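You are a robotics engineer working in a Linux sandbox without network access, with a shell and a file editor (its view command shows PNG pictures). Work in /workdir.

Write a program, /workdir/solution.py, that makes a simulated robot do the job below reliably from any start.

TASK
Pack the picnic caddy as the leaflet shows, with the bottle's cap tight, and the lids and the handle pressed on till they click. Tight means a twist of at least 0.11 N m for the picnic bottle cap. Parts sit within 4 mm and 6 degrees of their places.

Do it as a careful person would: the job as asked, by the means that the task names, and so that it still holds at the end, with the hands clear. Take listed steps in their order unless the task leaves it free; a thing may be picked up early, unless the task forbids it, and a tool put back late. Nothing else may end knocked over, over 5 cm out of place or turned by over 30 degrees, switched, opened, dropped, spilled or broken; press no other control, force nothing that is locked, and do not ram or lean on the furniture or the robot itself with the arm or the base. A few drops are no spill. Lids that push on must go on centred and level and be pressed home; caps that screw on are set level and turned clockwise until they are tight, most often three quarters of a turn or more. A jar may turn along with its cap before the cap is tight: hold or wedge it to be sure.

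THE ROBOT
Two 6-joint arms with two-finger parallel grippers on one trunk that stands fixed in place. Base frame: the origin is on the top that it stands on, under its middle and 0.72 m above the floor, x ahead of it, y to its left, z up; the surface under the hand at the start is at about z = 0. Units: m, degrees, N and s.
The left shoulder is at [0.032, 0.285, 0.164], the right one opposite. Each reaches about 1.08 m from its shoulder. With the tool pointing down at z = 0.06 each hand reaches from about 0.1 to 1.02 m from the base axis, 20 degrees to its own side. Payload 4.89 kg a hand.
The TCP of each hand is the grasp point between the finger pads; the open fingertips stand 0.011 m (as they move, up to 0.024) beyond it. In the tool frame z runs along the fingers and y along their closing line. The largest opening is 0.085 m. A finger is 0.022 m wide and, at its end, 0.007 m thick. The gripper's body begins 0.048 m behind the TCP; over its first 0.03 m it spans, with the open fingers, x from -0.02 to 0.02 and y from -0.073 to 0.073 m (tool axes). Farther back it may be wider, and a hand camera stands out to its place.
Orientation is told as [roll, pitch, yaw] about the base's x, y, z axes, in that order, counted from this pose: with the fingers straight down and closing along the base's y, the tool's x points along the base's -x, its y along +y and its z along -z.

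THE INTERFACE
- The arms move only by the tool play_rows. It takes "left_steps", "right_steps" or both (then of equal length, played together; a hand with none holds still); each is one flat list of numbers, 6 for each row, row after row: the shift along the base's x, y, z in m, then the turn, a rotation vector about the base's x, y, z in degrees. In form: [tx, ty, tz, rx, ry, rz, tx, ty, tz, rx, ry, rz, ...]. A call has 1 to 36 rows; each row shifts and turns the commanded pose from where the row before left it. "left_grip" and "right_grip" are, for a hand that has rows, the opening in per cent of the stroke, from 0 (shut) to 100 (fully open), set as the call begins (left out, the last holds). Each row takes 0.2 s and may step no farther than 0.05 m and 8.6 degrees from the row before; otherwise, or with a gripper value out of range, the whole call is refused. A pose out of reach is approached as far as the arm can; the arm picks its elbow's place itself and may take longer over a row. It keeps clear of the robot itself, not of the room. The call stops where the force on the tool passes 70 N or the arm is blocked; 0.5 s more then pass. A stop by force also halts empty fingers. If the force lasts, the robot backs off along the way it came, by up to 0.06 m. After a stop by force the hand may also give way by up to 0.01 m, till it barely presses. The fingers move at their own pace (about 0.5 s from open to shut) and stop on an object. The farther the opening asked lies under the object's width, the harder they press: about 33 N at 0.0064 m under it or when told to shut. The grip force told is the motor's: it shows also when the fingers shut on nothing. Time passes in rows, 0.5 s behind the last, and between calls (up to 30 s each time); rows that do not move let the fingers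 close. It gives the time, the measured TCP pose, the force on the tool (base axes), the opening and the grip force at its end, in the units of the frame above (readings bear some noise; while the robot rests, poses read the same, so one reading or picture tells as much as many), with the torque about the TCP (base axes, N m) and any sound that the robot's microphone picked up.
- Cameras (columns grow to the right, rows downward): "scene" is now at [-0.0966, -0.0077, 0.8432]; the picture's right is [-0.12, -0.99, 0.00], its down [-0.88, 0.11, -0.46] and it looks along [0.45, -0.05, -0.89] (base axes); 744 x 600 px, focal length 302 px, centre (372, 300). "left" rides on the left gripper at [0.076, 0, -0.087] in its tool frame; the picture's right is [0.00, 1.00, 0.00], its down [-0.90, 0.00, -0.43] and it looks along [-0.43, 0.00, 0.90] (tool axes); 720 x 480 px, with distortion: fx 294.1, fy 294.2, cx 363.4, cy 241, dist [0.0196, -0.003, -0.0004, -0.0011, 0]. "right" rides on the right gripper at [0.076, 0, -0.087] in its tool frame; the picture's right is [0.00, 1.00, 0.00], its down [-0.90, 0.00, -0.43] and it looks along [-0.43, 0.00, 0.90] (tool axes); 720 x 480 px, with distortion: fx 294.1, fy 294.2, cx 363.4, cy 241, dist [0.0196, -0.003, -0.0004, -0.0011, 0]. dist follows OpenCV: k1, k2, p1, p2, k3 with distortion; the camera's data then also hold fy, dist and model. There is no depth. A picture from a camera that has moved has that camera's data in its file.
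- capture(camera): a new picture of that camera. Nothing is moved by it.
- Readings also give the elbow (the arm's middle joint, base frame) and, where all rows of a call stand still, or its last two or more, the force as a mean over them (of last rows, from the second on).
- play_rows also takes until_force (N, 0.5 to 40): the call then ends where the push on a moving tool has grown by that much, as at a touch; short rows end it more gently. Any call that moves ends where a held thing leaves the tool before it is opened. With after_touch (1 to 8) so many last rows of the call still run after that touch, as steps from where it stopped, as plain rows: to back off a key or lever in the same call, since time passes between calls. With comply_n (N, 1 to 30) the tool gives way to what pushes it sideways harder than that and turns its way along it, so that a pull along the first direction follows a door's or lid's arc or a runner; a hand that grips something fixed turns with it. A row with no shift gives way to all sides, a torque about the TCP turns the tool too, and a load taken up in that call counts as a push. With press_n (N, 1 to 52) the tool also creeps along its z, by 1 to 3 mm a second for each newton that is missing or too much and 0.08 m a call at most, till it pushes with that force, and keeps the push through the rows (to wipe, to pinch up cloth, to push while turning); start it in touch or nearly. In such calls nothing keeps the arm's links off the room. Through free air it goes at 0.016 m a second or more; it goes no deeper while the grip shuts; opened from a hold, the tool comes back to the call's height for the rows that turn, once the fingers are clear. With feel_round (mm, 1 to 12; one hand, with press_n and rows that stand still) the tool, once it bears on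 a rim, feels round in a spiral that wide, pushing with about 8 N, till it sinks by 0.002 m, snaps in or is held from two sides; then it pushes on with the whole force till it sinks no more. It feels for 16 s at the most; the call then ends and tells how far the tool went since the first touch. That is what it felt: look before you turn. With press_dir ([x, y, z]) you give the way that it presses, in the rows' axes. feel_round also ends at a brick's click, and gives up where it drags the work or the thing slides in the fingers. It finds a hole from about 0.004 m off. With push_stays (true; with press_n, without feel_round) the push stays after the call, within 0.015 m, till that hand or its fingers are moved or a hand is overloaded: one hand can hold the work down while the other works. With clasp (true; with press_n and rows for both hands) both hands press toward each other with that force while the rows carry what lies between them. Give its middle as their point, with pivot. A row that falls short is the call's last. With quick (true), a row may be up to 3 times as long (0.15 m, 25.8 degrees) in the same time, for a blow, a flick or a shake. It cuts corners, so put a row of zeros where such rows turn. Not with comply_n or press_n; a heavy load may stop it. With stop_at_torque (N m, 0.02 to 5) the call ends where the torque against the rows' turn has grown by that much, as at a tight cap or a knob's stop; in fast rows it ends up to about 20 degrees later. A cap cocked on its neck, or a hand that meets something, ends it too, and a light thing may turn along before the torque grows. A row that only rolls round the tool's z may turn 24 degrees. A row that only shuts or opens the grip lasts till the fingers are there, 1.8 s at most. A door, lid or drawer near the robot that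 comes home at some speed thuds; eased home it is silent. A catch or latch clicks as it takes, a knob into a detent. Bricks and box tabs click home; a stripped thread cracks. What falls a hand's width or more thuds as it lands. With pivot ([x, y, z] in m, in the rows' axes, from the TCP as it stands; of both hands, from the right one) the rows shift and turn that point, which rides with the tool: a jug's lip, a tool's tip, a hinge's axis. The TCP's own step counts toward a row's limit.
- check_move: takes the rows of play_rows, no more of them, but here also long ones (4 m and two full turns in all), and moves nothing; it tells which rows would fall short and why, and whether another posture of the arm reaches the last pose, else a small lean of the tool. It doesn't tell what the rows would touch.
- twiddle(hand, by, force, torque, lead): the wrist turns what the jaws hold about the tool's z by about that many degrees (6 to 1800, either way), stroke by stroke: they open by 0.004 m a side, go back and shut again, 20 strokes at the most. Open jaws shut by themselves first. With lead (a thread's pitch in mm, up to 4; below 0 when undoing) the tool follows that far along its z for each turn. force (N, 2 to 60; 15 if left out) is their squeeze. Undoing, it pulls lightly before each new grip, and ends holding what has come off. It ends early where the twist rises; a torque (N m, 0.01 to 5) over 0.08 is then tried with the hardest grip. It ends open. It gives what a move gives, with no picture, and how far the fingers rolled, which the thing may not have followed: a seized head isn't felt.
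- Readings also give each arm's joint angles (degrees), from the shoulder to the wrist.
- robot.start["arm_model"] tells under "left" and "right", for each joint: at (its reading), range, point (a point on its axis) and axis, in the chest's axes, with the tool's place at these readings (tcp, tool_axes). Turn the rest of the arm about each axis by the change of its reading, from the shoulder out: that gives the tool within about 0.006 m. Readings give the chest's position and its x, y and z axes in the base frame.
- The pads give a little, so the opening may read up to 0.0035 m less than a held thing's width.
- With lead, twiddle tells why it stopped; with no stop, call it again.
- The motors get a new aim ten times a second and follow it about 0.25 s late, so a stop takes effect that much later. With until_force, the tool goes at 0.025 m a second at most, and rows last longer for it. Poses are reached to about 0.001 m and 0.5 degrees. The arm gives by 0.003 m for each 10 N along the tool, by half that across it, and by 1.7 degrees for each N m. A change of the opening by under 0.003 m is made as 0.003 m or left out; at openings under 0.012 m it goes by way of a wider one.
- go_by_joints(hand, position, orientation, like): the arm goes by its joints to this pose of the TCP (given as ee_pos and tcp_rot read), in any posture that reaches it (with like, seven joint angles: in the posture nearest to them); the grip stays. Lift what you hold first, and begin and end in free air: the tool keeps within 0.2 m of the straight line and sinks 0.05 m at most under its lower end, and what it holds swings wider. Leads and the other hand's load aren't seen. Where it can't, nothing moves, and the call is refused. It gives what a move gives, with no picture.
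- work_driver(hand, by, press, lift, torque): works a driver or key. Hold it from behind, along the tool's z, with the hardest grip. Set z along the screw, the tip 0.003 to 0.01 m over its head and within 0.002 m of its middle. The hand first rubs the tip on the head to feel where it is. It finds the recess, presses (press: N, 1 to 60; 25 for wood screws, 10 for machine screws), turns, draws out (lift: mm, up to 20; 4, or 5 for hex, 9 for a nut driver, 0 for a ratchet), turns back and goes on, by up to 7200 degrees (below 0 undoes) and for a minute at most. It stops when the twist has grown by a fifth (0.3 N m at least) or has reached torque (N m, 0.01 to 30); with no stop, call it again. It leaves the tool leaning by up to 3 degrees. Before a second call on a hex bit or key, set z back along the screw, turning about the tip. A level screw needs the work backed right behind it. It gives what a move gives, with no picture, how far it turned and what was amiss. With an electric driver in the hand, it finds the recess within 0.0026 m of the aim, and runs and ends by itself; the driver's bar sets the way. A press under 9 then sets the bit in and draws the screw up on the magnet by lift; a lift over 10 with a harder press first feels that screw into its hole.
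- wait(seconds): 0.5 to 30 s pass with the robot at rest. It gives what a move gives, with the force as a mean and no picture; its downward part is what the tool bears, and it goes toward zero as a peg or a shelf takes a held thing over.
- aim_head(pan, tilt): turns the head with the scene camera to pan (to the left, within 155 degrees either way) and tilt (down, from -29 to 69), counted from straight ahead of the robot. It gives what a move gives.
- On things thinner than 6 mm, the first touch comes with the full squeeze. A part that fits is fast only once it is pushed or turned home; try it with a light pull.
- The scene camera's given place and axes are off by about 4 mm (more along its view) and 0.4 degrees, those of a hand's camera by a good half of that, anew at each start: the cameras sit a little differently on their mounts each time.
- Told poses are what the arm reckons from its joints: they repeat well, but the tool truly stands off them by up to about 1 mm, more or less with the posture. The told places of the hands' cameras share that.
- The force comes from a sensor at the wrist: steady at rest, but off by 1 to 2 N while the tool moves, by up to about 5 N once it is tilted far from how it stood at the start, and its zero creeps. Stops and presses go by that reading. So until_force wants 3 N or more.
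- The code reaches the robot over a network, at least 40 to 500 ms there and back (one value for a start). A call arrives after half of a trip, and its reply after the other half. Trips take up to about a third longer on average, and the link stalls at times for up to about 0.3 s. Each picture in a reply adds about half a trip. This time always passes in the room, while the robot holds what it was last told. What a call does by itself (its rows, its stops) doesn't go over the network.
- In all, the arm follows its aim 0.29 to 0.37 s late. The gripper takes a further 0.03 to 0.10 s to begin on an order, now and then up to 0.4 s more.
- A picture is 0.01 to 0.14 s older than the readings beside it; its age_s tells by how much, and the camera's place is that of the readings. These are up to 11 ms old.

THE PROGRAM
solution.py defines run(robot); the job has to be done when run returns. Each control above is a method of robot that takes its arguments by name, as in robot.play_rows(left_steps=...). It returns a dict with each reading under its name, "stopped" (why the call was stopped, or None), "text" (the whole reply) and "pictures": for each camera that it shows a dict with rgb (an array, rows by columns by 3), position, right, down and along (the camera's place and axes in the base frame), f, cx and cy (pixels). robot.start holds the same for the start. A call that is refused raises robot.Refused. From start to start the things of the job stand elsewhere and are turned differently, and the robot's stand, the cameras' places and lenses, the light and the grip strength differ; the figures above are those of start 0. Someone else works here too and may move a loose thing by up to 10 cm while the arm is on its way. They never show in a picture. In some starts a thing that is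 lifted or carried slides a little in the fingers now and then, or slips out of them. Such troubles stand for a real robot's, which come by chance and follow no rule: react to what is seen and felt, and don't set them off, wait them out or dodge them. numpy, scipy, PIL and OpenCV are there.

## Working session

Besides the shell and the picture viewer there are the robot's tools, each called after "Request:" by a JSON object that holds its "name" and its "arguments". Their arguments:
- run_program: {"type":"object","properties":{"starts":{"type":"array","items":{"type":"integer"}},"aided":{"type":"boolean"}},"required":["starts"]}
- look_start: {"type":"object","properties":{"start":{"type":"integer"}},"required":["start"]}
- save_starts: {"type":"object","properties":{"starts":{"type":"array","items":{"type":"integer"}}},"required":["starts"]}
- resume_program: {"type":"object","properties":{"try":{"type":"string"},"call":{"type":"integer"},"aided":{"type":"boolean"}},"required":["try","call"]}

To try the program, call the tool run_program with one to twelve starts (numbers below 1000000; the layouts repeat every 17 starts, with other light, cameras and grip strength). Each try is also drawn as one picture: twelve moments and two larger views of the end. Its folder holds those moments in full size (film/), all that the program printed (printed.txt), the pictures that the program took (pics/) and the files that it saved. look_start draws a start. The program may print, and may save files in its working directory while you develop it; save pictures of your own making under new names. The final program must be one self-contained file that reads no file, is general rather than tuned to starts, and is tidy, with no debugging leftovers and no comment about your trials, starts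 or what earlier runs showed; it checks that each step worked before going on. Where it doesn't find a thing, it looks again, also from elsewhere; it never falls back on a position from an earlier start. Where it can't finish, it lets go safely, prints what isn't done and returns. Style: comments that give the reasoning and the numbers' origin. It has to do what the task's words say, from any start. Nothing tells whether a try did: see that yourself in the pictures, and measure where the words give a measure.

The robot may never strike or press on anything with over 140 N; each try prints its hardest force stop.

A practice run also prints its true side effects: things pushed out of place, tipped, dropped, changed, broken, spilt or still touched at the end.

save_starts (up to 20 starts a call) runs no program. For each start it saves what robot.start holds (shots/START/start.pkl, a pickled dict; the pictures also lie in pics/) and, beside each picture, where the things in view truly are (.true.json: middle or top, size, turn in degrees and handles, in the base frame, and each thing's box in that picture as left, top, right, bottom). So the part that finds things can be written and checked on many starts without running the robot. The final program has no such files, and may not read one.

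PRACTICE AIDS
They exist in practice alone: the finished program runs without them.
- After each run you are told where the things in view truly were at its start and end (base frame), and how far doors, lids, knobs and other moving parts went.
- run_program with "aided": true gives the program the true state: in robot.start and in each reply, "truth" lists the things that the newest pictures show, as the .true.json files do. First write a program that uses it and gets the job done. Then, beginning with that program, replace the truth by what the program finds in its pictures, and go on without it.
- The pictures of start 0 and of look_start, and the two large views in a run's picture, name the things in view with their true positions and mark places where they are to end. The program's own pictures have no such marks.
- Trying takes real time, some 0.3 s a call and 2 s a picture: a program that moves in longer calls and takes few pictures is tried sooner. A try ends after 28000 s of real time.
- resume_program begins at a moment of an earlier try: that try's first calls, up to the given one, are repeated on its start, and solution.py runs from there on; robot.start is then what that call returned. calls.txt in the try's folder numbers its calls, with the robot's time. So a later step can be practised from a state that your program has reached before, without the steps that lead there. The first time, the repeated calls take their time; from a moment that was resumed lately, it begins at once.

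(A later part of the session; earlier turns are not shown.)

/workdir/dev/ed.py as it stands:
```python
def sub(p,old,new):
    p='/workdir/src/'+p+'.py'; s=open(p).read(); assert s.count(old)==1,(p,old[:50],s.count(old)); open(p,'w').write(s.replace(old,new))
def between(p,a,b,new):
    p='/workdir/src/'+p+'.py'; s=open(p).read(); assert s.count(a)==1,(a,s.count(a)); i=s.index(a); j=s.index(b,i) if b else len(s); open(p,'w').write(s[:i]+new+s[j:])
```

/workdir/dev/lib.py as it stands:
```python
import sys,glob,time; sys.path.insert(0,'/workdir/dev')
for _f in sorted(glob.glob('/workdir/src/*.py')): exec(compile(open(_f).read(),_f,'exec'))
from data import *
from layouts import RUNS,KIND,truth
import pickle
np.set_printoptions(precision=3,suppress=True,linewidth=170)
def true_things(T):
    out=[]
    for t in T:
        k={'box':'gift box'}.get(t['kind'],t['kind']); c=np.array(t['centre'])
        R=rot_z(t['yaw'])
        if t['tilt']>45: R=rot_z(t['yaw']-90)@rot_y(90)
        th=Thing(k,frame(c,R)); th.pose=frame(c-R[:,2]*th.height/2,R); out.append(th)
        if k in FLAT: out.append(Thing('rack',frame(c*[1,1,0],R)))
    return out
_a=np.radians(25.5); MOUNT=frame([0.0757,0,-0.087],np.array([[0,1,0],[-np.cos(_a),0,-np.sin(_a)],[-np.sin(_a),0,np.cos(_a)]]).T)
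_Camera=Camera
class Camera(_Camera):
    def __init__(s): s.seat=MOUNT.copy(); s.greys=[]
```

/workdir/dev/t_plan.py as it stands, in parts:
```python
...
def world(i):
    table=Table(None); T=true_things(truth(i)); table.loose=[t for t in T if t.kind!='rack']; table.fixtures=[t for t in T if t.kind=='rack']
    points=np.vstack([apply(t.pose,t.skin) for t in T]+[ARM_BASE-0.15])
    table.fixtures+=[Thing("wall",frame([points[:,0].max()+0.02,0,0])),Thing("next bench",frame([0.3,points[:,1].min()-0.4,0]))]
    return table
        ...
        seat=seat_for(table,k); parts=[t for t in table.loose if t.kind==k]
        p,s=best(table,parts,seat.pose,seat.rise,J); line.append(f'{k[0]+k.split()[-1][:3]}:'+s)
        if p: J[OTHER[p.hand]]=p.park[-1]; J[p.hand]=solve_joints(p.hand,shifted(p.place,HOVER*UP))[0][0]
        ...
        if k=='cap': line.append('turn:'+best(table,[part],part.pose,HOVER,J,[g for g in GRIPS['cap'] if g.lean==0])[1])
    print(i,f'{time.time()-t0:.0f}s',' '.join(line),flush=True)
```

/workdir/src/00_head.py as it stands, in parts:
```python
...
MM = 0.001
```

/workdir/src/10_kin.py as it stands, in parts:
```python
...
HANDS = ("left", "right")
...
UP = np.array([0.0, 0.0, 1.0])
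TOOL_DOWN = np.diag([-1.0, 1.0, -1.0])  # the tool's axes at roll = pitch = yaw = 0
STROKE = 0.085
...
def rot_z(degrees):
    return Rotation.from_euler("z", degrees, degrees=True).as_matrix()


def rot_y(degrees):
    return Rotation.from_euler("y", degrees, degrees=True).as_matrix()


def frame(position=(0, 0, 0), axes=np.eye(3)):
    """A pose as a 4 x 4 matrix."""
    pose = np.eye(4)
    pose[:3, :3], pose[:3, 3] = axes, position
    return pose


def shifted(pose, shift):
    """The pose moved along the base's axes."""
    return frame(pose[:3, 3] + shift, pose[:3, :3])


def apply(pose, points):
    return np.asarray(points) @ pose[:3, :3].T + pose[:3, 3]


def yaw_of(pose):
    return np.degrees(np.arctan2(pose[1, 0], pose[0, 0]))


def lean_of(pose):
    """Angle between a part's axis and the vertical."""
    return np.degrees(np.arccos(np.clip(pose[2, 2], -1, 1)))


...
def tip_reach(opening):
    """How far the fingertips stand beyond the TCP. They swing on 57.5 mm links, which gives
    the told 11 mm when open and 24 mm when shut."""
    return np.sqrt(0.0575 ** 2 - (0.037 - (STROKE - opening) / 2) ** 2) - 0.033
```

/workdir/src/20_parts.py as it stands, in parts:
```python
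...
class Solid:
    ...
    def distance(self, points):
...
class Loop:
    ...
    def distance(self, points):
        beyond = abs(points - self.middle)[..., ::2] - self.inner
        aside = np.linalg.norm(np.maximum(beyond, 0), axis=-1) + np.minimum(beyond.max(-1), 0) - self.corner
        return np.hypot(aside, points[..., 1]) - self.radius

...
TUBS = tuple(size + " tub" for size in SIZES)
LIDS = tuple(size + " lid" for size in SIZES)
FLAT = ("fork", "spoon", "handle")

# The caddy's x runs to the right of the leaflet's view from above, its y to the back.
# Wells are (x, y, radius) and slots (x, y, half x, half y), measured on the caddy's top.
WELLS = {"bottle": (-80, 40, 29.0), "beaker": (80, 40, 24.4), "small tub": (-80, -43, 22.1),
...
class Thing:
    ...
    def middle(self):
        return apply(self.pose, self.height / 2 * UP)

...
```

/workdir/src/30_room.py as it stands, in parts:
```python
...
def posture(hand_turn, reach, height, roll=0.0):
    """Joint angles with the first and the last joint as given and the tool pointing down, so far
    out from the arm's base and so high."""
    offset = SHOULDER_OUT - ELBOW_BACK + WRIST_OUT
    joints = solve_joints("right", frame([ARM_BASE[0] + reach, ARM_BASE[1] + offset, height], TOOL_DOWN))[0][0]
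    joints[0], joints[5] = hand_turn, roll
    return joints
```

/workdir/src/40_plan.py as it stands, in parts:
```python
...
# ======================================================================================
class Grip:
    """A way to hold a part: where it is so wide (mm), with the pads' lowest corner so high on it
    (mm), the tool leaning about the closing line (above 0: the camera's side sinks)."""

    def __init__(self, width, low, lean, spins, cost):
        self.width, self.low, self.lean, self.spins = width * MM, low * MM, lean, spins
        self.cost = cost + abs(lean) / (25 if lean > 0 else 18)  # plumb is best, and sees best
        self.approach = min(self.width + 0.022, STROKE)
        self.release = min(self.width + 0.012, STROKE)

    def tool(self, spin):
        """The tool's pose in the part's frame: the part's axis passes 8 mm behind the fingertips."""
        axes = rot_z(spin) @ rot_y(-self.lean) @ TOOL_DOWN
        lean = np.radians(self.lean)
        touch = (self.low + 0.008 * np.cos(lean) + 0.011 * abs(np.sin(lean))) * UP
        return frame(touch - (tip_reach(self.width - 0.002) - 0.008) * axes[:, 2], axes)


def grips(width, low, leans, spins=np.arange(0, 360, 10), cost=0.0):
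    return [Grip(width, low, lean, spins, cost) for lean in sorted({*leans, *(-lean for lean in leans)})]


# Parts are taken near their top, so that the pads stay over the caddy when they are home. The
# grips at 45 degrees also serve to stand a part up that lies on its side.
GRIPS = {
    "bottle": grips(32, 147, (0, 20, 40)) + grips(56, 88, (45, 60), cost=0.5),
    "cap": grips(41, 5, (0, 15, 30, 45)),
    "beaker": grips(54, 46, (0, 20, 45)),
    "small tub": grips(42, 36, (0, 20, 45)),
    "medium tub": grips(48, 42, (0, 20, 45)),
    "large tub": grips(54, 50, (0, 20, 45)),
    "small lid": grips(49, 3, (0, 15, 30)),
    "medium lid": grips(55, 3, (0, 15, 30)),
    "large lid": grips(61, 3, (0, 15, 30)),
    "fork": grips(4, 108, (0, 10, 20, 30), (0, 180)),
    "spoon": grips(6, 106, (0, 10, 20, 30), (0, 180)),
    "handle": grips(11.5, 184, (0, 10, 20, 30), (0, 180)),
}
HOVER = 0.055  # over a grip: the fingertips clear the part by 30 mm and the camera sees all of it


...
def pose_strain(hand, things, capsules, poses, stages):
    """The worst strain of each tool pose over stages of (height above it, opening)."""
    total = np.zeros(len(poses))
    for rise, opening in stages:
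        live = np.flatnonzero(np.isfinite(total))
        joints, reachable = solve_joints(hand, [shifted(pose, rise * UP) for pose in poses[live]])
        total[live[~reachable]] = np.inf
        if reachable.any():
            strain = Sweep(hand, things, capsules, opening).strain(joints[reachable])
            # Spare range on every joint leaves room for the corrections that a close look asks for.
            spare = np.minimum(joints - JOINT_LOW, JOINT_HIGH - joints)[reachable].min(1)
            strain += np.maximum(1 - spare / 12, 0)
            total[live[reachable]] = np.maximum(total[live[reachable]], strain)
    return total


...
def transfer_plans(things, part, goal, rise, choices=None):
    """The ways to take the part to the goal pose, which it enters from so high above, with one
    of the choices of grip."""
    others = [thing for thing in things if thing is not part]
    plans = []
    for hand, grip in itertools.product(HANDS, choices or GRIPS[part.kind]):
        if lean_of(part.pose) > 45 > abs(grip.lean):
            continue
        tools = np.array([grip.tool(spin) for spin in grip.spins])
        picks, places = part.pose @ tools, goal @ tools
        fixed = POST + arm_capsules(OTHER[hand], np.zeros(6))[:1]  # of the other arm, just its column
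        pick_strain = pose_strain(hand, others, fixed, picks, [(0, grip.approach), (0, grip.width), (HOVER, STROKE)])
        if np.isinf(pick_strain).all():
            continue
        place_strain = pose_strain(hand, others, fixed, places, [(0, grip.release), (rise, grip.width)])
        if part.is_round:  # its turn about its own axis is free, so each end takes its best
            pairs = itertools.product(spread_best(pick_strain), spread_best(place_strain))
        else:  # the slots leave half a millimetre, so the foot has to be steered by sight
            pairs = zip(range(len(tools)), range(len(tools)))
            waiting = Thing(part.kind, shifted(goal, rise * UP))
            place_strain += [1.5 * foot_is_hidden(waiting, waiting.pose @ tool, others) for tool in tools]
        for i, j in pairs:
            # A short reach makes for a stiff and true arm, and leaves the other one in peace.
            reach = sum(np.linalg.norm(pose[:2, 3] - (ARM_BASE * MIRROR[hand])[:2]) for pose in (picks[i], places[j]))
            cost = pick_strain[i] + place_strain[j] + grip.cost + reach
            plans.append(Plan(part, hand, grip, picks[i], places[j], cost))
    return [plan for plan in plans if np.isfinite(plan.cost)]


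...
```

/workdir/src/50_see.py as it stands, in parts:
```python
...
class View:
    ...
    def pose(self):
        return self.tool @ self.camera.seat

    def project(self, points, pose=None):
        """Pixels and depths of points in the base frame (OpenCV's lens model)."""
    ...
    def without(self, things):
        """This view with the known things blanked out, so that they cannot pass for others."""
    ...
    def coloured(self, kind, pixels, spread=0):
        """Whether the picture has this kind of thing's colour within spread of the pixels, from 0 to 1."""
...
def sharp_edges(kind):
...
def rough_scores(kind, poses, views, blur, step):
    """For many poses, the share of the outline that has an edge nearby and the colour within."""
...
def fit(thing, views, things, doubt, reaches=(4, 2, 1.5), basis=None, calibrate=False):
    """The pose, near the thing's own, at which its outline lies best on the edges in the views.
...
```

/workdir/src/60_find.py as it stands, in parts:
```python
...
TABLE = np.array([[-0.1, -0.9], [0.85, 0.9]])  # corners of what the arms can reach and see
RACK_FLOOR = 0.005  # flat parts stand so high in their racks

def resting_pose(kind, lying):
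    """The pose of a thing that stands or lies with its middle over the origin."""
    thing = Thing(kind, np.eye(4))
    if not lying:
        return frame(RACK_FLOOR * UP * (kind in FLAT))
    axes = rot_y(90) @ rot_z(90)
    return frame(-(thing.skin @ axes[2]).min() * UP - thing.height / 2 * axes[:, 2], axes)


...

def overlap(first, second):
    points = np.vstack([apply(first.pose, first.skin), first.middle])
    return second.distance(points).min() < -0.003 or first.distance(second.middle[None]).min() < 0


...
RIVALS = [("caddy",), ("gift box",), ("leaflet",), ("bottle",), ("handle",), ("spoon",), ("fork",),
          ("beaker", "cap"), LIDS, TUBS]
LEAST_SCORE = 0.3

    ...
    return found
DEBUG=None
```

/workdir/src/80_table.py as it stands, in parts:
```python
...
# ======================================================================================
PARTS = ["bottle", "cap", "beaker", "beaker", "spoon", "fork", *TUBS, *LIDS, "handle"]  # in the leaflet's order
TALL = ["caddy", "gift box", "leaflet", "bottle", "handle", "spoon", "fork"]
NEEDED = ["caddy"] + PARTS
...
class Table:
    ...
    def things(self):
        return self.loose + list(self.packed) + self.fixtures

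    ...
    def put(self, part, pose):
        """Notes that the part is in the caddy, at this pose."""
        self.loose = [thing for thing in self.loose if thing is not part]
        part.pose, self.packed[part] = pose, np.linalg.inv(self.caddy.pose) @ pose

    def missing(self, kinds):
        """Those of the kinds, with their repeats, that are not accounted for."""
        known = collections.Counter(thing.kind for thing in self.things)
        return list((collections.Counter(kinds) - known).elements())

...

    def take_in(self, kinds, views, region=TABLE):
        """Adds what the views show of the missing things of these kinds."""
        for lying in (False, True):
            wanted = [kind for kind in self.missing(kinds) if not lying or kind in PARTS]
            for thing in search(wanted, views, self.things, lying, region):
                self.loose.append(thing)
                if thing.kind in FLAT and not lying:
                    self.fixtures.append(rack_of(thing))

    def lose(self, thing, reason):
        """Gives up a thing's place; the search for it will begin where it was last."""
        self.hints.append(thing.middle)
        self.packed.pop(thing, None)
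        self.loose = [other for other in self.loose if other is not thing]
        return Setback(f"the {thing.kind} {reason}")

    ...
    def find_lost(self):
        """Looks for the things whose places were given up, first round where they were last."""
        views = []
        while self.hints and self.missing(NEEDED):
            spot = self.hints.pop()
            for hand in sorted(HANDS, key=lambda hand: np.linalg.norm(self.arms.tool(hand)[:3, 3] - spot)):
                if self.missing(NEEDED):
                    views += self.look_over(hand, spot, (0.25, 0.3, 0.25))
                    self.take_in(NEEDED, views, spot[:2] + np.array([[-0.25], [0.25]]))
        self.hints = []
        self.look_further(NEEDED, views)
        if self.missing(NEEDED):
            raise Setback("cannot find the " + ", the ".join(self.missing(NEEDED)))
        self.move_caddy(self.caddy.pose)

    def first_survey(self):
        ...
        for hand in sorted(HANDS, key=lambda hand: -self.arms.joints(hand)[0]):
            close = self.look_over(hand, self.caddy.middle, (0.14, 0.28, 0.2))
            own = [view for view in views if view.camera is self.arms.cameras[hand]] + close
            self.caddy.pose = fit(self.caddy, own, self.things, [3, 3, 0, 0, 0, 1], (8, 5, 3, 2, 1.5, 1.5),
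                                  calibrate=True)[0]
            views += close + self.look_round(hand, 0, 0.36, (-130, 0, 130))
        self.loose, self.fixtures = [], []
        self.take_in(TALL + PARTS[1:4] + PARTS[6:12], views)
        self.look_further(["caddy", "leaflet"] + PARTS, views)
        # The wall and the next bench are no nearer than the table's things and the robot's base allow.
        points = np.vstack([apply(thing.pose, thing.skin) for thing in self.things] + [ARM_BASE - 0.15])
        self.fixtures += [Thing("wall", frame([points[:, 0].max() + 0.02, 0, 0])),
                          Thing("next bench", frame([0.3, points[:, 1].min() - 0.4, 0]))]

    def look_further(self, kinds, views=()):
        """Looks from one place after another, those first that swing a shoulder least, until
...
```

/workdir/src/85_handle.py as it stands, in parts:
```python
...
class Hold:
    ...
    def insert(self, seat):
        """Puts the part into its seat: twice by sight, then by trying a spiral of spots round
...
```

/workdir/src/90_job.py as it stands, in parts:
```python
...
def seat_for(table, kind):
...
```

```bash
cd /workdir && cat > /tmp/e.py <<'E'
import sys; sys.path.insert(0,'/workdir/dev')
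from ed import *
between('60_find',"def resting_pose(kind","def overlap(",'''# A thing stands as it was laid out, has fallen over on the table, or lies on or against other things.
STANDING, FALLEN, ASKEW = range(3)


def resting_poses(kind, manner):
    """The poses in which a thing may rest in this manner, with its middle over the origin."""
    thing = Thing(kind, np.eye(4))

    def on_table(tilt, roll):
        axes = rot_y(tilt) @ rot_z(roll)
        return frame(-(thing.skin @ axes[2]).min() * UP - thing.height / 2 * axes[:, 2] * [1, 1, 0], axes)

    faces = [90, -90] if kind == "spoon" else [90]
    if manner == STANDING:
        return [frame(RACK_FLOOR * UP * (kind in FLAT))]
    if manner == FALLEN:  # at the slope that brings its middle lowest
        return [min((on_table(tilt, face) for tilt in np.arange(86, 94, 0.5)),
                    key=lambda pose: apply(pose, thing.height / 2 * UP)[2]) for face in faces]
    tilts = np.arange(0, 91 if kind in ENDS_ALIKE else 181, 15)
    return [shifted(on_table(tilt, face), rise * UP) for tilt in tilts for face in faces
            for rise in np.arange(0, 0.08, 0.009)]  # up to the top of a packed tub


def placed(rests, spots):
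    """The poses at the spots (x, y, yaw, index of the resting pose)."""
    poses = np.tile(np.eye(4), (len(spots), 1, 1))
    poses[:, :3, :3] = Rotation.from_euler("z", spots[:, 2:3], degrees=True).as_matrix()
    poses[:, :2, 3] = spots[:, :2]
    return poses @ np.array(rests)[spots[:, 3].astype(int)]


def in_rack(part):
    return part.kind in FLAT and lean_of(part.pose) < 5 and part.pose[2, 3] < 2 * RACK_FLOOR


def rack_of(part):
    return Thing("rack", frame(part.pose[:3, 3] * [1, 1, 0], rot_z(yaw_of(part.pose))))


def settle(thing, views, things, reaches, askew=False):
    """Fits a thing that can only slide about, or has some play in its rack, or may lie anyhow."""
    if askew:
        return fit(thing, views, things, [6, 6, 6, 8, 8, 8], reaches, frame(thing.middle))
    if in_rack(thing):
        # A single view is that of the hand about to take it, edge on: it tells nothing sideways.
        sideways = 6.0 if len(views) > 1 else 0.0
        return fit(thing, views, things + [rack_of(thing)], [sideways, 4, 0, 1.5, sideways / 8, 3], reaches)
    turn = 0.0 if thing.is_round and lean_of(thing.pose) < 5 else 6.0
    return fit(thing, views, things, [6, 6, 0, 0, 0, turn], reaches, frame(thing.middle))


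def likely_middles(kind, middles, views, things):
    """Which of the points are free and have this kind's colour in most of the views that show them."""
    votes, seen = np.zeros(len(middles)), np.zeros(len(middles))
    for view in views:
        pixels, depths = view.project(middles)
        shows = view.shows(pixels, depths) & (depths < 0.75)
        votes += shows * view.coloured(kind, pixels, 4)
        seen += shows
    return np.all([thing.distance(middles) > 0.003 for thing in things if thing.kind != "rack"]
                  + [seen > 0, votes > 0.55 * seen], axis=0)


def candidates(kind, manner, views, things, region):
    """Where in the region a thing of this kind may rest, as (score, thing), from a coarse grid
    of spots, a finer one round the best of these and a fit at the best of those."""
    rests = resting_poses(kind, manner)
    models = [Thing(kind, rest) for rest in rests]
    step = np.clip(models[0].bound / 9, 0.007, 0.02)
    grid = np.stack(np.meshgrid(*(np.arange(low, high, step) for low, high in region.T)), -1).reshape(-1, 2)
    turning = manner != STANDING or not models[0].is_round
    extent = np.linalg.norm(apply(rests[-1], models[0].skin)[:, :2], axis=1).max()
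    turn = min(np.degrees(step / extent), 20) if turning else 360.0
    # Of a part that looks the same from behind, the side toward the robot is taken as its front.
    yaws = np.arange(-180, 180 if manner != STANDING or kind == "caddy" else 0, turn)
    spots = []
    for index, model in enumerate(models):
        middles = np.c_[grid, np.full(len(grid), model.middle[2])]
        likely = likely_middles(kind, middles, views, things)
        if manner == ASKEW:  # something has to hold it up
            likely &= np.any([thing.distance(middles) < model.bound for thing in things], axis=0)
        spots += [np.c_[grid[likely], np.tile([yaw, index], (likely.sum(), 1))] for yaw in yaws]
    spots = np.vstack(spots)
    if len(spots) == 0:
        return []
    blur = 3 if step < 0.012 else 6
    scores = np.concatenate([rough_scores(kind, placed(rests, batch), views, blur, 4)
                             for batch in np.array_split(spots, len(spots) // 50000 + 1)])
    around = np.array(list(itertools.product((-1, 0, 1), (-1, 0, 1), (-1, 0, 1) if turning else (0,), (0,))))
    spots = (spots[np.argsort(-scores)[:120], None] + around * [step, step, turn, 0] / 3).reshape(-1, 4)
    poses = placed(rests, spots)
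    scores = rough_scores(kind, poses, views, blur // 2 + 1, 2)
    found = []
    while len(found) < 5 and scores.max() > 0.15:
        best = scores.argmax()
        thing = Thing(kind, poses[best])
        thing.pose, share, count = settle(thing, views, things, (blur + 2, 3, 2, 1.5), manner == ASKEW)
        found.append((share * count / (count + 0.5 * len(sharp_edges(kind))), thing))
        apart = abs(poses - poses[best])
        scores[(apart[:, :3, 3].max(1) < 0.015) & (apart[:, :3, :3].max((1, 2)) < 0.5)] = 0
    return found


''')
between('60_find',"LEAST_SCORE = 0.3","DEBUG=None",'''LEAST_SCORE = 0.3  # true things score 0.35 to 0.7 and chance edges up to 0.25


def search(wanted, views, things, manners, region=TABLE):
    """Looks for things of the wanted kinds (a list, with repeats) and gives those it finds. The
    less usual manners of resting are only tried while there is no convincing find."""
    wanted, found = list(wanted), []
    for kinds in RIVALS:
        offers = []
        for manner, kind in itertools.product(manners, kinds):
            convincing = sum(score > 1.5 * LEAST_SCORE and thing.kind == kind for score, thing in offers)
            if wanted.count(kind) > convincing and (manner == STANDING or kind in PARTS):
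                # The known things are blanked out, but for the caddy where something may lie on it.
                known = [thing for thing in things + found if manner != ASKEW or thing.kind != "caddy"]
                offers += candidates(kind, manner, [view.without(known) for view in views], things + found, region)
        if DEBUG: DEBUG(offers)
        for score, thing in sorted(offers, key=lambda offer: -offer[0]):
            solid = [other for other in things + found if other.kind not in ("rack", "caddy")]
            if score > LEAST_SCORE and thing.kind in wanted and not any(overlap(thing, other) for other in solid):
                wanted.remove(thing.kind)
                found.append(thing)
    return found
''')
sub('20_parts','''FLAT = ("fork", "spoon", "handle")
''','''FLAT = ("fork", "spoon", "handle")
ENDS_ALIKE = ("cap",) + TUBS + LIDS  # their outline does not tell which end is the open one
PARTS = ["bottle", "cap", "beaker", "beaker", "spoon", "fork", *TUBS, *LIDS, "handle"]  # in the leaflet's order
''')
sub('80_table','''PARTS = ["bottle", "cap", "beaker", "beaker", "spoon", "fork", *TUBS, *LIDS, "handle"]  # in the leaflet's order
''','')
between('80_table',"    def take_in(self","    def lose(",'''    def take_in(self, kinds, views, manners=(STANDING, FALLEN), region=TABLE):
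        """Adds what the views show of the missing things of these kinds. The gift box is always
        looked for, since its green would pass for other things."""
        for thing in search(self.missing({"gift box": 1, **collections.Counter(kinds)}), views, self.things, manners, region):
            self.loose.append(thing)
            if in_rack(thing):
                self.fixtures.append(rack_of(thing))

''')
sub('80_table',"self.take_in(NEEDED, views, spot[:2] + np.array([[-0.25], [0.25]]))","self.take_in(NEEDED, views, (STANDING, FALLEN, ASKEW), spot[:2] + np.array([[-0.2], [0.2]]))")
sub('80_table','self.look_further(["caddy", "leaflet"] + PARTS, views)','self.look_further(["gift box", "leaflet"] + NEEDED, views)')
between('40_plan',"class Grip:","HOVER = 0.055",'''class Grip:
    """A way to hold a part: where it is so wide (mm), with the pads' lowest corner so high on it
    (mm), the tool leaning about the closing line (above 0: the camera's side sinks). The part's
    axis passes 8 mm behind the fingertips, unless the pads may only reach so far past it (mm)."""

    def __init__(self, width, low, lean, spins, cost, past=None):
        self.width, self.low, self.lean, self.spins = width * MM, low * MM, lean, spins
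        self.cost = cost + abs(lean) / (25 if lean > 0 else 18)  # plumb is best, and sees best
        self.approach = min(self.width + 0.022, STROKE)
        self.release = min(self.width + 0.012, STROKE)
        cos, sin = np.cos(np.radians(lean)), abs(np.sin(np.radians(lean)))
        deep = 0.008 if past is None else (past * MM - 0.011 * cos) / sin
        self.touch = (self.low + deep * cos + 0.011 * sin) * UP  # where the two axes cross
        self.ahead = tip_reach(self.width - 0.002) - deep  # how far that is from the TCP

    def tool(self, spin):
        """The tool's pose in the part's frame."""
        axes = rot_z(spin) @ rot_y(-self.lean) @ TOOL_DOWN
        return frame(self.touch - self.ahead * axes[:, 2], axes)


def grips(width, low, leans, spins=np.arange(0, 360, 10), cost=0.0, past=None):
    return [Grip(width, low, lean, spins, cost, past) for lean in sorted({*leans, *(-lean for lean in leans)})]


# Parts are taken near their top, so that the pads stay over the caddy when they are home. The
# grips at 45 degrees and more also serve to stand a part up that lies on its side. A flat part is
# then taken by the edges of its stem, with a corner of the pads just clear of the table.
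BY_FACES, BY_EDGES = (0, 180), (90, 270)
GRIPS = {
    "bottle": grips(32, 147, (0, 20, 40)) + grips(56, 88, (45, 60), cost=0.5),
    "cap": grips(41, 5, (0, 15, 30, 45)),
    "beaker": grips(54, 46, (0, 20, 45)),
    "small tub": grips(42, 36, (0, 20, 45)),
    "medium tub": grips(48, 42, (0, 20, 45)),
    "large tub": grips(54, 50, (0, 20, 45)),
    "small lid": grips(49, 3, (0, 15, 30, 45)),
    "medium lid": grips(55, 3, (0, 15, 30, 45)),
    "large lid": grips(61, 3, (0, 15, 30, 45)),
    "fork": grips(4, 108, (0, 10, 20, 30), BY_FACES) + grips(12, 48, (40, 50, 60), BY_EDGES, 3, past=0.8),
    "spoon": grips(6, 106, (0, 10, 20, 30), BY_FACES) + grips(12, 48, (40, 50, 60), BY_EDGES, 3, past=0.8),
    "handle": grips(11.5, 184, (0, 10, 20, 30), BY_FACES) + grips(28, 105, (40, 50, 60), BY_EDGES, 3, past=5),
}
''')
sub('40_plan','''        if lean_of(part.pose) > 45 > abs(grip.lean):
            continue
''','')
sub('40_plan','''    total = np.zeros(len(poses))
    for rise, opening in stages:
        live = np.flatnonzero(np.isfinite(total))
''','''    # The hand comes and goes straight from above: it has to point down, with a level closing line.
    total = np.where((poses[:, 2, 2] < -0.45) & (abs(poses[:, 2, 1]) < 0.15), 0.0, np.inf)
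    for rise, opening in stages:
        live = np.flatnonzero(np.isfinite(total))
''')
E
python /tmp/e.py; cat > dev/t_lie.py <<'E'
from t_plan import *
rng=np.random.default_rng(int(sys.argv[1]))
for i in map(int,sys.argv[2:]):
    table=world(i); J={h:posture(2,0.36,0.37,90) for h in HANDS}; line=[]; t0=time.time()
    for k in PARTS:
        seat=seat_for(table,k); part=[t for t in table.loose if t.kind==k][0]; home=part.pose; out=''
        for trial in range(4 if k in FLAT else 1):
            rests=resting_poses(k,FALLEN)
            for _ in range(100):
                s=rng.random(); xy=home[:2,3]*s+seat.pose[:2,3]*(1-s)+rng.normal(0,0.04,2)
                part.pose=placed(rests,np.array([[*xy,rng.uniform(0,360),rng.integers(len(rests))]]))[0]
                if all(t.distance(apply(part.pose,part.skin)).min()>0 for t in table.things if t is not part): break
            p,s=best(table,[part],seat.pose,seat.rise,J)
            if not p and k in('fork','handle'): part.pose=part.pose@frame(axes=rot_z(180)); p,s=best(table,[part],seat.pose,seat.rise,J); s='~'+s
            if not p:
                gap=min(t.distance(apply(part.pose,part.skin)).min() for t in table.things if t is not part)
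                s+=f'gap{gap*1000:.0f}pick{len(transfer_plans(table.things,part,shifted(part.pose,0.0*UP),0.01))}'
            out+=' '+s
        line.append(f'{k[0]+k.split()[-1][:3]}:'+out); table.put(part,seat.pose)
    print(i,f'{time.time()-t0:.0f}s',' '.join(line),flush=True)
E
cd dev; export OMP_NUM_THREADS=1; python t_lie.py 0 0 2 4 6 8 > /tmp/p0 2>&1 & python t_lie.py 1 1 3 5 14 16; wait; cat /tmp/p0
```

```text
1 8s bbot: FAIL(0)gap24pick0 ccap: FAIL(0)gap8pick0 bbea: FAIL(0)gap51pick0 bbea: FAIL(0)gap28pick0 sspo: FAIL(0)gap9pick1 FAIL(0)gap4pick1 FAIL(0)gap21pick0 FAIL(0)gap30pick5 ffor: ~FAIL(0)gap32pick0 ~FAIL(0)gap80pick5 ~FAIL(0)gap37pick0 ~FAIL(0)gap25pick0 stub: l-45/5.6 mtub: l45/3.3 ltub: r45/3.2 slid: l45/4.0 mlid: r30/2.9 llid: r-45/4.8 hhan: ~FAIL(0)gap8pick0 ~r40/5.7 ~r40/5.5 ~r50/7.9
3 7s bbot: l60/4.1 ccap: l45/4.2 bbea: FAIL(0)gap8pick0 bbea: l45/3.4 sspo: FAIL(0)gap27pick0 FAIL(0)gap18pick3 l-50/8.9 l-50/9.2 ffor: ~FAIL(0)gap40pick1 ~FAIL(0)gap27pick0 ~FAIL(0)gap47pick1 l-50/9.6 stub: FAIL(0)gap34pick0 mtub: FAIL(0)gap23pick0 ltub: r-45/4.7 slid: l45/3.6 mlid: r30/3.3 llid: r30/3.6 hhan: ~l60/8.3 ~r40/5.6 ~l60/7.8 ~r40/5.6
5 4s bbot: r45/3.9 ccap: FAIL(0)gap15pick0 bbea: FAIL(0)gap34pick0 bbea: FAIL(0)gap13pick0 sspo: FAIL(0)gap3pick0 r-60/9.2 FAIL(0)gap21pick1 FAIL(0)gap10pick0 ffor: ~FAIL(0)gap44pick2 ~FAIL(0)gap21pick0 ~FAIL(0)gap18pick0 ~FAIL(0)gap41pick0 stub: l45/5.0 mtub: l45/3.5 ltub: FAIL(0)gap3pick0 slid: FAIL(0)gap7pick0 mlid: r-45/6.2 llid: FAIL(0)gap19pick0 hhan: ~FAIL(0)gap5pick5 ~FAIL(0)gap22pick2 ~FAIL(0)gap5pick5 ~FAIL(0)gap26pick2
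14 31s bbot: FAIL(0)gap100pick0 ccap: FAIL(0)gap11pick0 bbea: FAIL(0)gap36pick0 bbea: l45/3.6 sspo: FAIL(0)gap51pick2 FAIL(0)gap7pick0 FAIL(0)gap9pick0 FAIL(0)gap10pick0 ffor: ~FAIL(0)gap8pick3 ~FAIL(0)gap29pick0 ~FAIL(0)gap13pick0 ~FAIL(0)gap15pick0 stub: FAIL(2)gap70pick1 mtub: FAIL(0)gap10pick0 ltub: l45/2.6 slid: FAIL(0)gap23pick0 mlid: l30/3.2 llid: FAIL(0)gap40pick0 hhan: ~FAIL(0)gap25pick0 ~FAIL(0)gap10pick0 ~r50/5.9 ~FAIL(0)gap14pick0
16 12s bbot: r45/3.7 ccap: FAIL(0)gap14pick0 bbea: FAIL(2)gap39pick1 bbea: r45/3.3 sspo: FAIL(0)gap5pick0 FAIL(0)gap29pick0 FAIL(0)gap14pick0 FAIL(0)gap3pick0 ffor: ~FAIL(0)gap27pick0 ~FAIL(0)gap9pick0 ~FAIL(0)gap5pick0 ~FAIL(0)gap13pick0 stub: r-45/5.8 mtub: l45/3.2 ltub: FAIL(0)gap5pick0 slid: FAIL(0)gap65pick0 mlid: l45/4.8 llid: FAIL(0)gap74pick0 hhan: ~FAIL(0)gap11pick0 ~FAIL(0)gap3pick0 ~FAIL(0)gap6pick0 ~r50/6.3
0 6s bbot: r40/2.8 ccap: FAIL(0)gap61pick0 bbea: r45/3.4 bbea: FAIL(0)gap7pick0 sspo: l-50/10.1 FAIL(0)gap25pick0 FAIL(0)gap31pick4 FAIL(0)gap5pick0 ffor: ~FAIL(0)gap16pick0 ~FAIL(0)gap4pick0 ~FAIL(0)gap37pick3 ~FAIL(0)gap30pick6 stub: FAIL(0)gap20pick0 mtub: FAIL(0)gap13pick0 ltub: FAIL(0)gap30pick0 slid: FAIL(0)gap3pick0 mlid: FAIL(0)gap3pick0 llid: l30/2.7 hhan: ~FAIL(0)gap12pick0 ~FAIL(0)gap3pick0 ~FAIL(0)gap21pick0 ~l50/7.9
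2 11s bbot: l60/5.4 ccap: FAIL(0)gap94pick0 bbea: r45/3.8 bbea: r-45/4.1 sspo: FAIL(0)gap9pick0 FAIL(0)gap36pick3 FAIL(0)gap6pick0 l50/7.7 ffor: l60/8.0 l50/7.9 r60/8.1 l60/8.3 stub: l45/3.9 mtub: r-45/6.0 ltub: l45/3.1 slid: l45/4.1 mlid: r45/4.8 llid: FAIL(0)gap9pick0 hhan: ~r50/6.1 ~r-50/8.8 ~r40/5.7 ~l60/6.6
4 25s bbot: FAIL(0)gap2pick0 ccap: FAIL(0)gap48pick0 bbea: r45/3.9 bbea: FAIL(0)gap24pick0 sspo: FAIL(0)gap41pick3 FAIL(0)gap90pick5 l50/7.4 l50/7.3 ffor: l60/7.6 l60/9.8 l-60/8.8 ~FAIL(0)gap11pick0 stub: FAIL(0)gap14pick0 mtub: FAIL(0)gap55pick0 ltub: FAIL(0)gap5pick0 slid: l30/2.9 mlid: r-45/6.5#2 llid: l30/2.6 hhan: ~r50/8.0 ~r50/6.6 ~l40/6.0 ~r50/6.6
6 8s bbot: r60/4.4 ccap: FAIL(0)gap4pick0 bbea: l45/3.0 bbea: l45/3.6 sspo: FAIL(0)gap4pick0 FAIL(0)gap3pick0 FAIL(0)gap68pick0 l50/7.7 ffor: l50/7.9 ~FAIL(0)gap46pick0 ~FAIL(0)gap32pick0 ~FAIL(0)gap6pick0 stub: r45/4.3 mtub: FAIL(0)gap6pick0 ltub: l-45/6.5 slid: FAIL(0)gap0pick0 mlid: r-45/5.8 llid: r-45/4.8 hhan: ~FAIL(0)gap13pick0 ~r40/6.3 ~FAIL(0)gap49pick0 ~r50/8.3#1
8 5s bbot: r60/6.4 ccap: FAIL(0)gap68pick0 bbea: r-45/5.1 bbea: r45/3.1 sspo: FAIL(0)gap19pick0 FAIL(0)gap15pick0 FAIL(0)gap16pick8 FAIL(0)gap13pick0 ffor: ~FAIL(0)gap43pick2 ~FAIL(0)gap13pick0 ~FAIL(0)gap0pick0 r50/9.0 stub: l-45/5.6 mtub: l45/3.6 ltub: l45/3.1 slid: l45/3.5 mlid: FAIL(0)gap6pick0 llid: r45/3.8 hhan: ~r60/6.7 ~FAIL(0)gap15pick0 ~FAIL(0)gap9pick0 ~FAIL(0)gap0pick0
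```

```bash
cd /workdir && wc -l src/*.py && cat build.py && cat dev/hook.py && cat src/00_head.py src/10_kin.py
```

```text
   13 src/00_head.py
  132 src/10_kin.py
  127 src/20_parts.py
  171 src/30_room.py
  159 src/40_plan.py
  337 src/50_see.py
  144 src/60_find.py
  114 src/70_arms.py
  197 src/80_table.py
  192 src/85_handle.py
  190 src/90_job.py
 1776 total
import glob,sys,pickle,base64
s=''.join(open(f).read() for f in sorted(glob.glob('/workdir/src/*.py')))
a=sys.argv[1:]; st=[f for f in a if f.endswith('.pkl')]
if a:
    if st:
        b=open(st[0],'rb').read(); print('call',pickle.loads(b)['n']); s+=f'\nimport pickle,base64\nRESUME=pickle.loads(base64.b64decode({base64.b64encode(b)!r}))\n'
    else: s+='\nRESUME=None\n'
for f in a:
    if f not in st: s+='\n\n'+open('/workdir/dev/'+f).read()
open('/workdir/solution.py','w').write(s); compile(s,'solution.py','exec'); print(len(s.split('\n')),'lines')
import pickle,time,re
KIND={'picnic caddy':'caddy','small picnic tub':'small tub','medium picnic tub':'medium tub','large picnic tub':'large tub','picnic bottle':'bottle','picnic beaker':'beaker','picnic fork':'fork','picnic spoon':'spoon','small tub lid':'small lid','medium tub lid':'medium lid','large tub lid':'large lid','picnic bottle cap':'cap','caddy handle':'handle','leaflet':'leaflet','picnic gift box':'gift box'}
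np.set_printoptions(precision=2,suppress=True,linewidth=200)
LOG=open('log.txt','w'); SHOTS=[]; T0=time.time()
def log(*a): print(*a,file=LOG,flush=True)
class Spy:
    def __init__(s,r): s.r=r; s.start=r.start; s.Refused=r.Refused; s.n=RESUME['n'] if RESUME else 0; s.last=r.start; s.truth=[]; s.tag=''
    def __getattr__(s,name):
        def f(**a):
            s.n+=1; r=getattr(s.r,name)(**a)
            if name=='capture':
                c=a['camera']; p=dict(r['pictures'][c]); p['rgb']=cv2.imencode('.png',p['rgb'])[1]
                s.truth=[dict(t,kind=KIND.get(t['name'])) for t in r.get('truth') or []]
                SHOTS.append(dict(cam=c,tag=s.tag,pic=p,state={k:v for k,v in s.last.items() if k not in('pictures','text','truth','arm_model')},truth=s.truth,n=s.n))
                log(f'#{s.n} capture {c} shot{len(SHOTS)-1}')
            elif name!='check_move':
                s.last=r; h=a.get('hand') or ('left' if 'left_steps' in a else 'right')
                o={k:(round(v,3) if isinstance(v,float) else v) for k,v in a.items() if 'steps' not in k and k!='hand'}
                extra={k:v for k,v in r.items() if k not in s.start and k not in('truth','taken') and 'mean' not in k and 'joints allow' not in k}
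                log(f"#{s.n} t={r['time_s']:.0f} {name[:5]} {h[0]} n={len(a.get(h+'_steps',[]))//6} {o or ''} p={np.array(r[h+'_ee_pos'])*1000} F={np.array(r[h+'_force'])} T={np.array(r[h+'_ft_torque'])} w={r[h+'_grip_width']*1000:.1f}/{r[h+'_finger_force']:.0f}",'STOP '+r['stopped'][:60] if r['stopped'] else '',{k:v for k,v in extra.items() if 'stopped' not in k} or '',np.array(r[h+'_mean force']) if h+'_mean force' in r and 'press_n' in a else '')
                for l in r['text'].split('\n'):
                    if not re.match(r'(time_s|left_|right_|chest|head pan|truth|\w+ joints allow)',l) and l.strip() and len(l)<400 and not l.startswith('stopped') and l.split(':')[0] not in extra: log('     |',l)
            return r
        return f
_fit=fit
def fit(thing,views,things,doubt,*a,**k):
    r=_fit(thing,views,things,doubt,*a,**k)
    if len(views)==1 or k.get('calibrate'):
        B=k.get('basis') if k.get('basis') is not None else (a[1] if len(a)>1 else thing.pose)
        m=apply(r[0],thing.height/2*UP); d=(m-thing.middle)@B[:3,:3]*1000
        rv=Rotation.from_matrix(r[0][:3,:3]@thing.pose[:3,:3].T).as_rotvec(degrees=True)@B[:3,:3]
        tr=[(m-np.array(t['centre']))*1000 for t in SPY.truth if t['kind']==thing.kind]
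        if r[2]: log(f'     fit {thing.kind} d={d} r={rv} share={r[1]:.2f} n={r[2]}',f'err={min(tr,key=np.linalg.norm).round(1)}' if tr else '')
        if len(views)==1: SHOTS[-1].setdefault('fits',[]).append(dict(kind=thing.kind,before=thing.pose,after=r[0],doubt=doubt,basis=B,share=r[1],n=r[2])); SHOTS[-1]['seat']=views[0].camera.seat; SHOTS[-1]['things']=[(t.kind,t.pose) for t in things]
    return r
_run=run
def run(robot):
    global SPY
    SPY=Spy(robot)
    try: _run(SPY)
    finally:
        pickle.dump(dict(shots=SHOTS,truth=[]),open('data.pkl','wb')); print(f'calls {SPY.n} shots {len(SHOTS)} sim {SPY.last["time_s"]:.0f}s real {time.time()-T0:.0f}s')

def dump_state(table,k):
    T=table.things
    pickle.dump(dict(loose=[(t.kind,t.pose) for t in table.loose],packed=[(t.kind,t.pose,s) for t,s in table.packed.items()],fixtures=[(t.kind,t.pose) for t in table.fixtures],
      seats={h:c.seat for h,c in table.arms.cameras.items()},greys={h:c.greys for h,c in table.arms.cameras.items()},n=SPY.n,k=k,fast=[t.kind for t in table.fast]),open(f'state{k}.pkl','wb'))
def load_state(table):
    R=RESUME
    if 'things' in R: R=dict(R,loose=[t for t in R['things'] if t[0] not in('rack','wall')],fixtures=[t for t in R['things'] if t[0] in('rack','wall')],packed=[],k=0)
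    table.loose=[Thing(*t) for t in R['loose']]; table.fixtures=[Thing(*t) for t in R['fixtures']]; table.packed={Thing(k,p):s for k,p,s in R['packed']}
    for h,c in table.arms.cameras.items(): c.seat=R['seats'][h]; c.greys=R['greys'][h]
    table.fast={t for t in table.packed if t.kind in R.get('fast',['cap'])}

DEVOFF=np.zeros(3)
def tr(arms,h,*kinds):
    if 'truth' in SPY.last: arms.look(h); log('    true',[(t['kind'],t['centre'],t['yaw'],t['tilt'],t['foot_top_z']) for t in SPY.truth if t['kind'] in kinds])
"""Pack the picnic caddy as its leaflet shows."""
import collections
import copy
import functools
import itertools

import cv2
import numpy as np
from scipy.spatial.transform import Rotation

MM = 0.001


# ======================================================================================
# Arm geometry
# ======================================================================================
# Lengths are read off robot.start["arm_model"]. They are given for the right arm; the left
# one is its mirror image in y and has the same joint readings. Angles are in degrees.
ARM_BASE = np.array([0.06, -0.42, 0.164])  # where the first two joint axes cross
UPPER_ARM, FOREARM = 0.425, 0.392
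SHOULDER_OUT, ELBOW_BACK, WRIST_OUT = 0.138, 0.131, 0.127  # steps along the second joint's axis
WRIST_DROP, WRIST_TO_TCP = 0.100, 0.2422
# The told ranges less a few degrees; the elbow and the fifth joint are also kept away from
# the stretched postures, in which the arm could not follow straight rows.
JOINT_LOW = np.array([-160.0, -80.0, 14.0, -55.0, 15.0, -171.0])
JOINT_HIGH = np.array([160.0, 105.0, 160.0, 260.0, 165.0, 171.0])
HANDS = ("left", "right")
OTHER = {"left": "right", "right": "left"}
MIRROR = {"left": np.array([1.0, -1.0, 1.0]), "right": np.ones(3)}
UP = np.array([0.0, 0.0, 1.0])
TOOL_DOWN = np.diag([-1.0, 1.0, -1.0])  # the tool's axes at roll = pitch = yaw = 0
STROKE = 0.085
CAMERA_PLACE = np.array([0.076, 0.0, -0.087])  # in the tool's frame


def rot_z(degrees):
    return Rotation.from_euler("z", degrees, degrees=True).as_matrix()


def rot_y(degrees):
    return Rotation.from_euler("y", degrees, degrees=True).as_matrix()


def frame(position=(0, 0, 0), axes=np.eye(3)):
    """A pose as a 4 x 4 matrix."""
    pose = np.eye(4)
    pose[:3, :3], pose[:3, 3] = axes, position
    return pose


def shifted(pose, shift):
    """The pose moved along the base's axes."""
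    return frame(pose[:3, 3] + shift, pose[:3, :3])


def apply(pose, points):
    return np.asarray(points) @ pose[:3, :3].T + pose[:3, 3]


def yaw_of(pose):
    return np.degrees(np.arctan2(pose[1, 0], pose[0, 0]))


def lean_of(pose):
    """Angle between a part's axis and the vertical."""
    return np.degrees(np.arccos(np.clip(pose[2, 2], -1, 1)))


def wrap(degrees):
    return (degrees + 180.0) % 360.0 - 180.0


def unit(vectors):
    return vectors / np.maximum(np.linalg.norm(vectors, axis=-1, keepdims=True), 1e-12)


def arm_chain(hand, joints):
    """For rows of joint angles: the tool poses, and the links as capsules (ends, radii)."""
    q = np.radians(np.atleast_2d(joints))
    sin, cos = np.sin(q), np.cos(q)
    zero = np.zeros(len(q))
    ahead = np.stack([cos[:, 0], sin[:, 0], zero], 1)
    side = np.stack([-sin[:, 0], cos[:, 0], zero], 1)

    def leaning(angle):
        return np.sin(angle)[:, None] * ahead + np.cos(angle)[:, None] * UP

    base = ARM_BASE + 0 * ahead
    shoulder = base + SHOULDER_OUT * side
    elbow = shoulder + UPPER_ARM * leaning(q[:, 1])
    forearm = elbow - ELBOW_BACK * side
    wrist1 = forearm + FOREARM * leaning(q[:, 1] + q[:, 2])
    wrist2 = wrist1 + WRIST_OUT * side
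    pitch = q[:, 1] + q[:, 2] - q[:, 3]
    out = leaning(pitch + np.pi / 2)
    wrist3 = wrist2 + WRIST_DROP * out
    z = -sin[:, 4:5] * leaning(pitch) + cos[:, 4:5] * side
    x = -cos[:, 5:6] * out - sin[:, 5:6] * np.cross(z, out)
    mirror = MIRROR[hand]
    poses = np.tile(np.eye(4), (len(q), 1, 1))
    poses[:, :3, :3] = np.stack([x, np.cross(z, x), z], 2) * mirror[:, None] * mirror
    poses[:, :3, 3] = (wrist3 + WRIST_TO_TCP * z) * mirror
    links = [(base - 0.16 * UP, base + 0.01 * UP), (base, shoulder + 0.02 * side), (shoulder, elbow),
             (elbow + 0.02 * side, forearm), (forearm, wrist1 + 0.04 * (wrist1 - forearm)), (wrist1, wrist2),
             (wrist2 - 0.02 * out, wrist3), (wrist3 - 0.02 * z, wrist3 + 0.13 * z)]
    return poses, np.array(links).transpose(2, 0, 1, 3) * mirror


# Radii of the links in arm_chain's order (column, shoulder, upper arm, elbow, forearm and the
# three wrist housings), measured in the cameras' pictures and by touch. The forearm's end
# reaches 72 mm past the first wrist axis.
LINK_RADII = np.array([0.070, 0.062, 0.055, 0.062, 0.056, 0.044, 0.044, 0.040])


def solve_joints(hand, poses):
    """Joint angles (elbow up) for tool poses, and whether each is within reach and range."""
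    poses = np.reshape(poses, (-1, 4, 4))
    mirror = MIRROR[hand]
    x, z = poses[:, :3, 0] * mirror, poses[:, :3, 2] * mirror
    wrist3 = poses[:, :3, 3] * mirror - WRIST_TO_TCP * z - ARM_BASE
    offset = SHOULDER_OUT - ELBOW_BACK + WRIST_OUT
    radius = np.hypot(wrist3[:, 0], wrist3[:, 1])
    q1 = np.arctan2(wrist3[:, 1], wrist3[:, 0]) - np.arcsin(offset / np.maximum(radius, offset))
    ahead = np.stack([np.cos(q1), np.sin(q1), 0 * q1], 1)
    side = np.cross(UP, ahead)
    q5 = np.arccos(np.clip((z * side).sum(1), -1, 1))
    pitch = np.arctan2(-(z * ahead).sum(1), -z[:, 2])
    out = np.cos(pitch)[:, None] * ahead - np.sin(pitch)[:, None] * UP
    wrist2 = wrist3 - WRIST_DROP * out
    far, high = (wrist2 * ahead).sum(1), wrist2[:, 2]
    bend = (far ** 2 + high ** 2 - UPPER_ARM ** 2 - FOREARM ** 2) / (2 * UPPER_ARM * FOREARM)
    q3 = np.arccos(np.clip(bend, -1, 1))
    q2 = np.arctan2(far, high) - np.arctan2(FOREARM * np.sin(q3), UPPER_ARM + FOREARM * np.cos(q3))
    q6 = np.arctan2(-(x * np.cross(z, out)).sum(1), -(x * out).sum(1))
    joints = np.degrees(np.stack([q1, q2, q3, q2 + q3 - pitch, q5, q6], 1))
    joints[:, 0] = wrap(joints[:, 0])
    # Close to the first joint's axis a short step of the tool asks for a wide swing of the arm.
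    reachable = (radius > offset + 0.03) & ((joints > JOINT_LOW) & (joints < JOINT_HIGH)).all(1)
    return joints, reachable


def tip_reach(opening):
    """How far the fingertips stand beyond the TCP. They swing on 57.5 mm links, which gives
    the told 11 mm when open and 24 mm when shut."""
    return np.sqrt(0.0575 ** 2 - (0.037 - (STROKE - opening) / 2) ** 2) - 0.033
```

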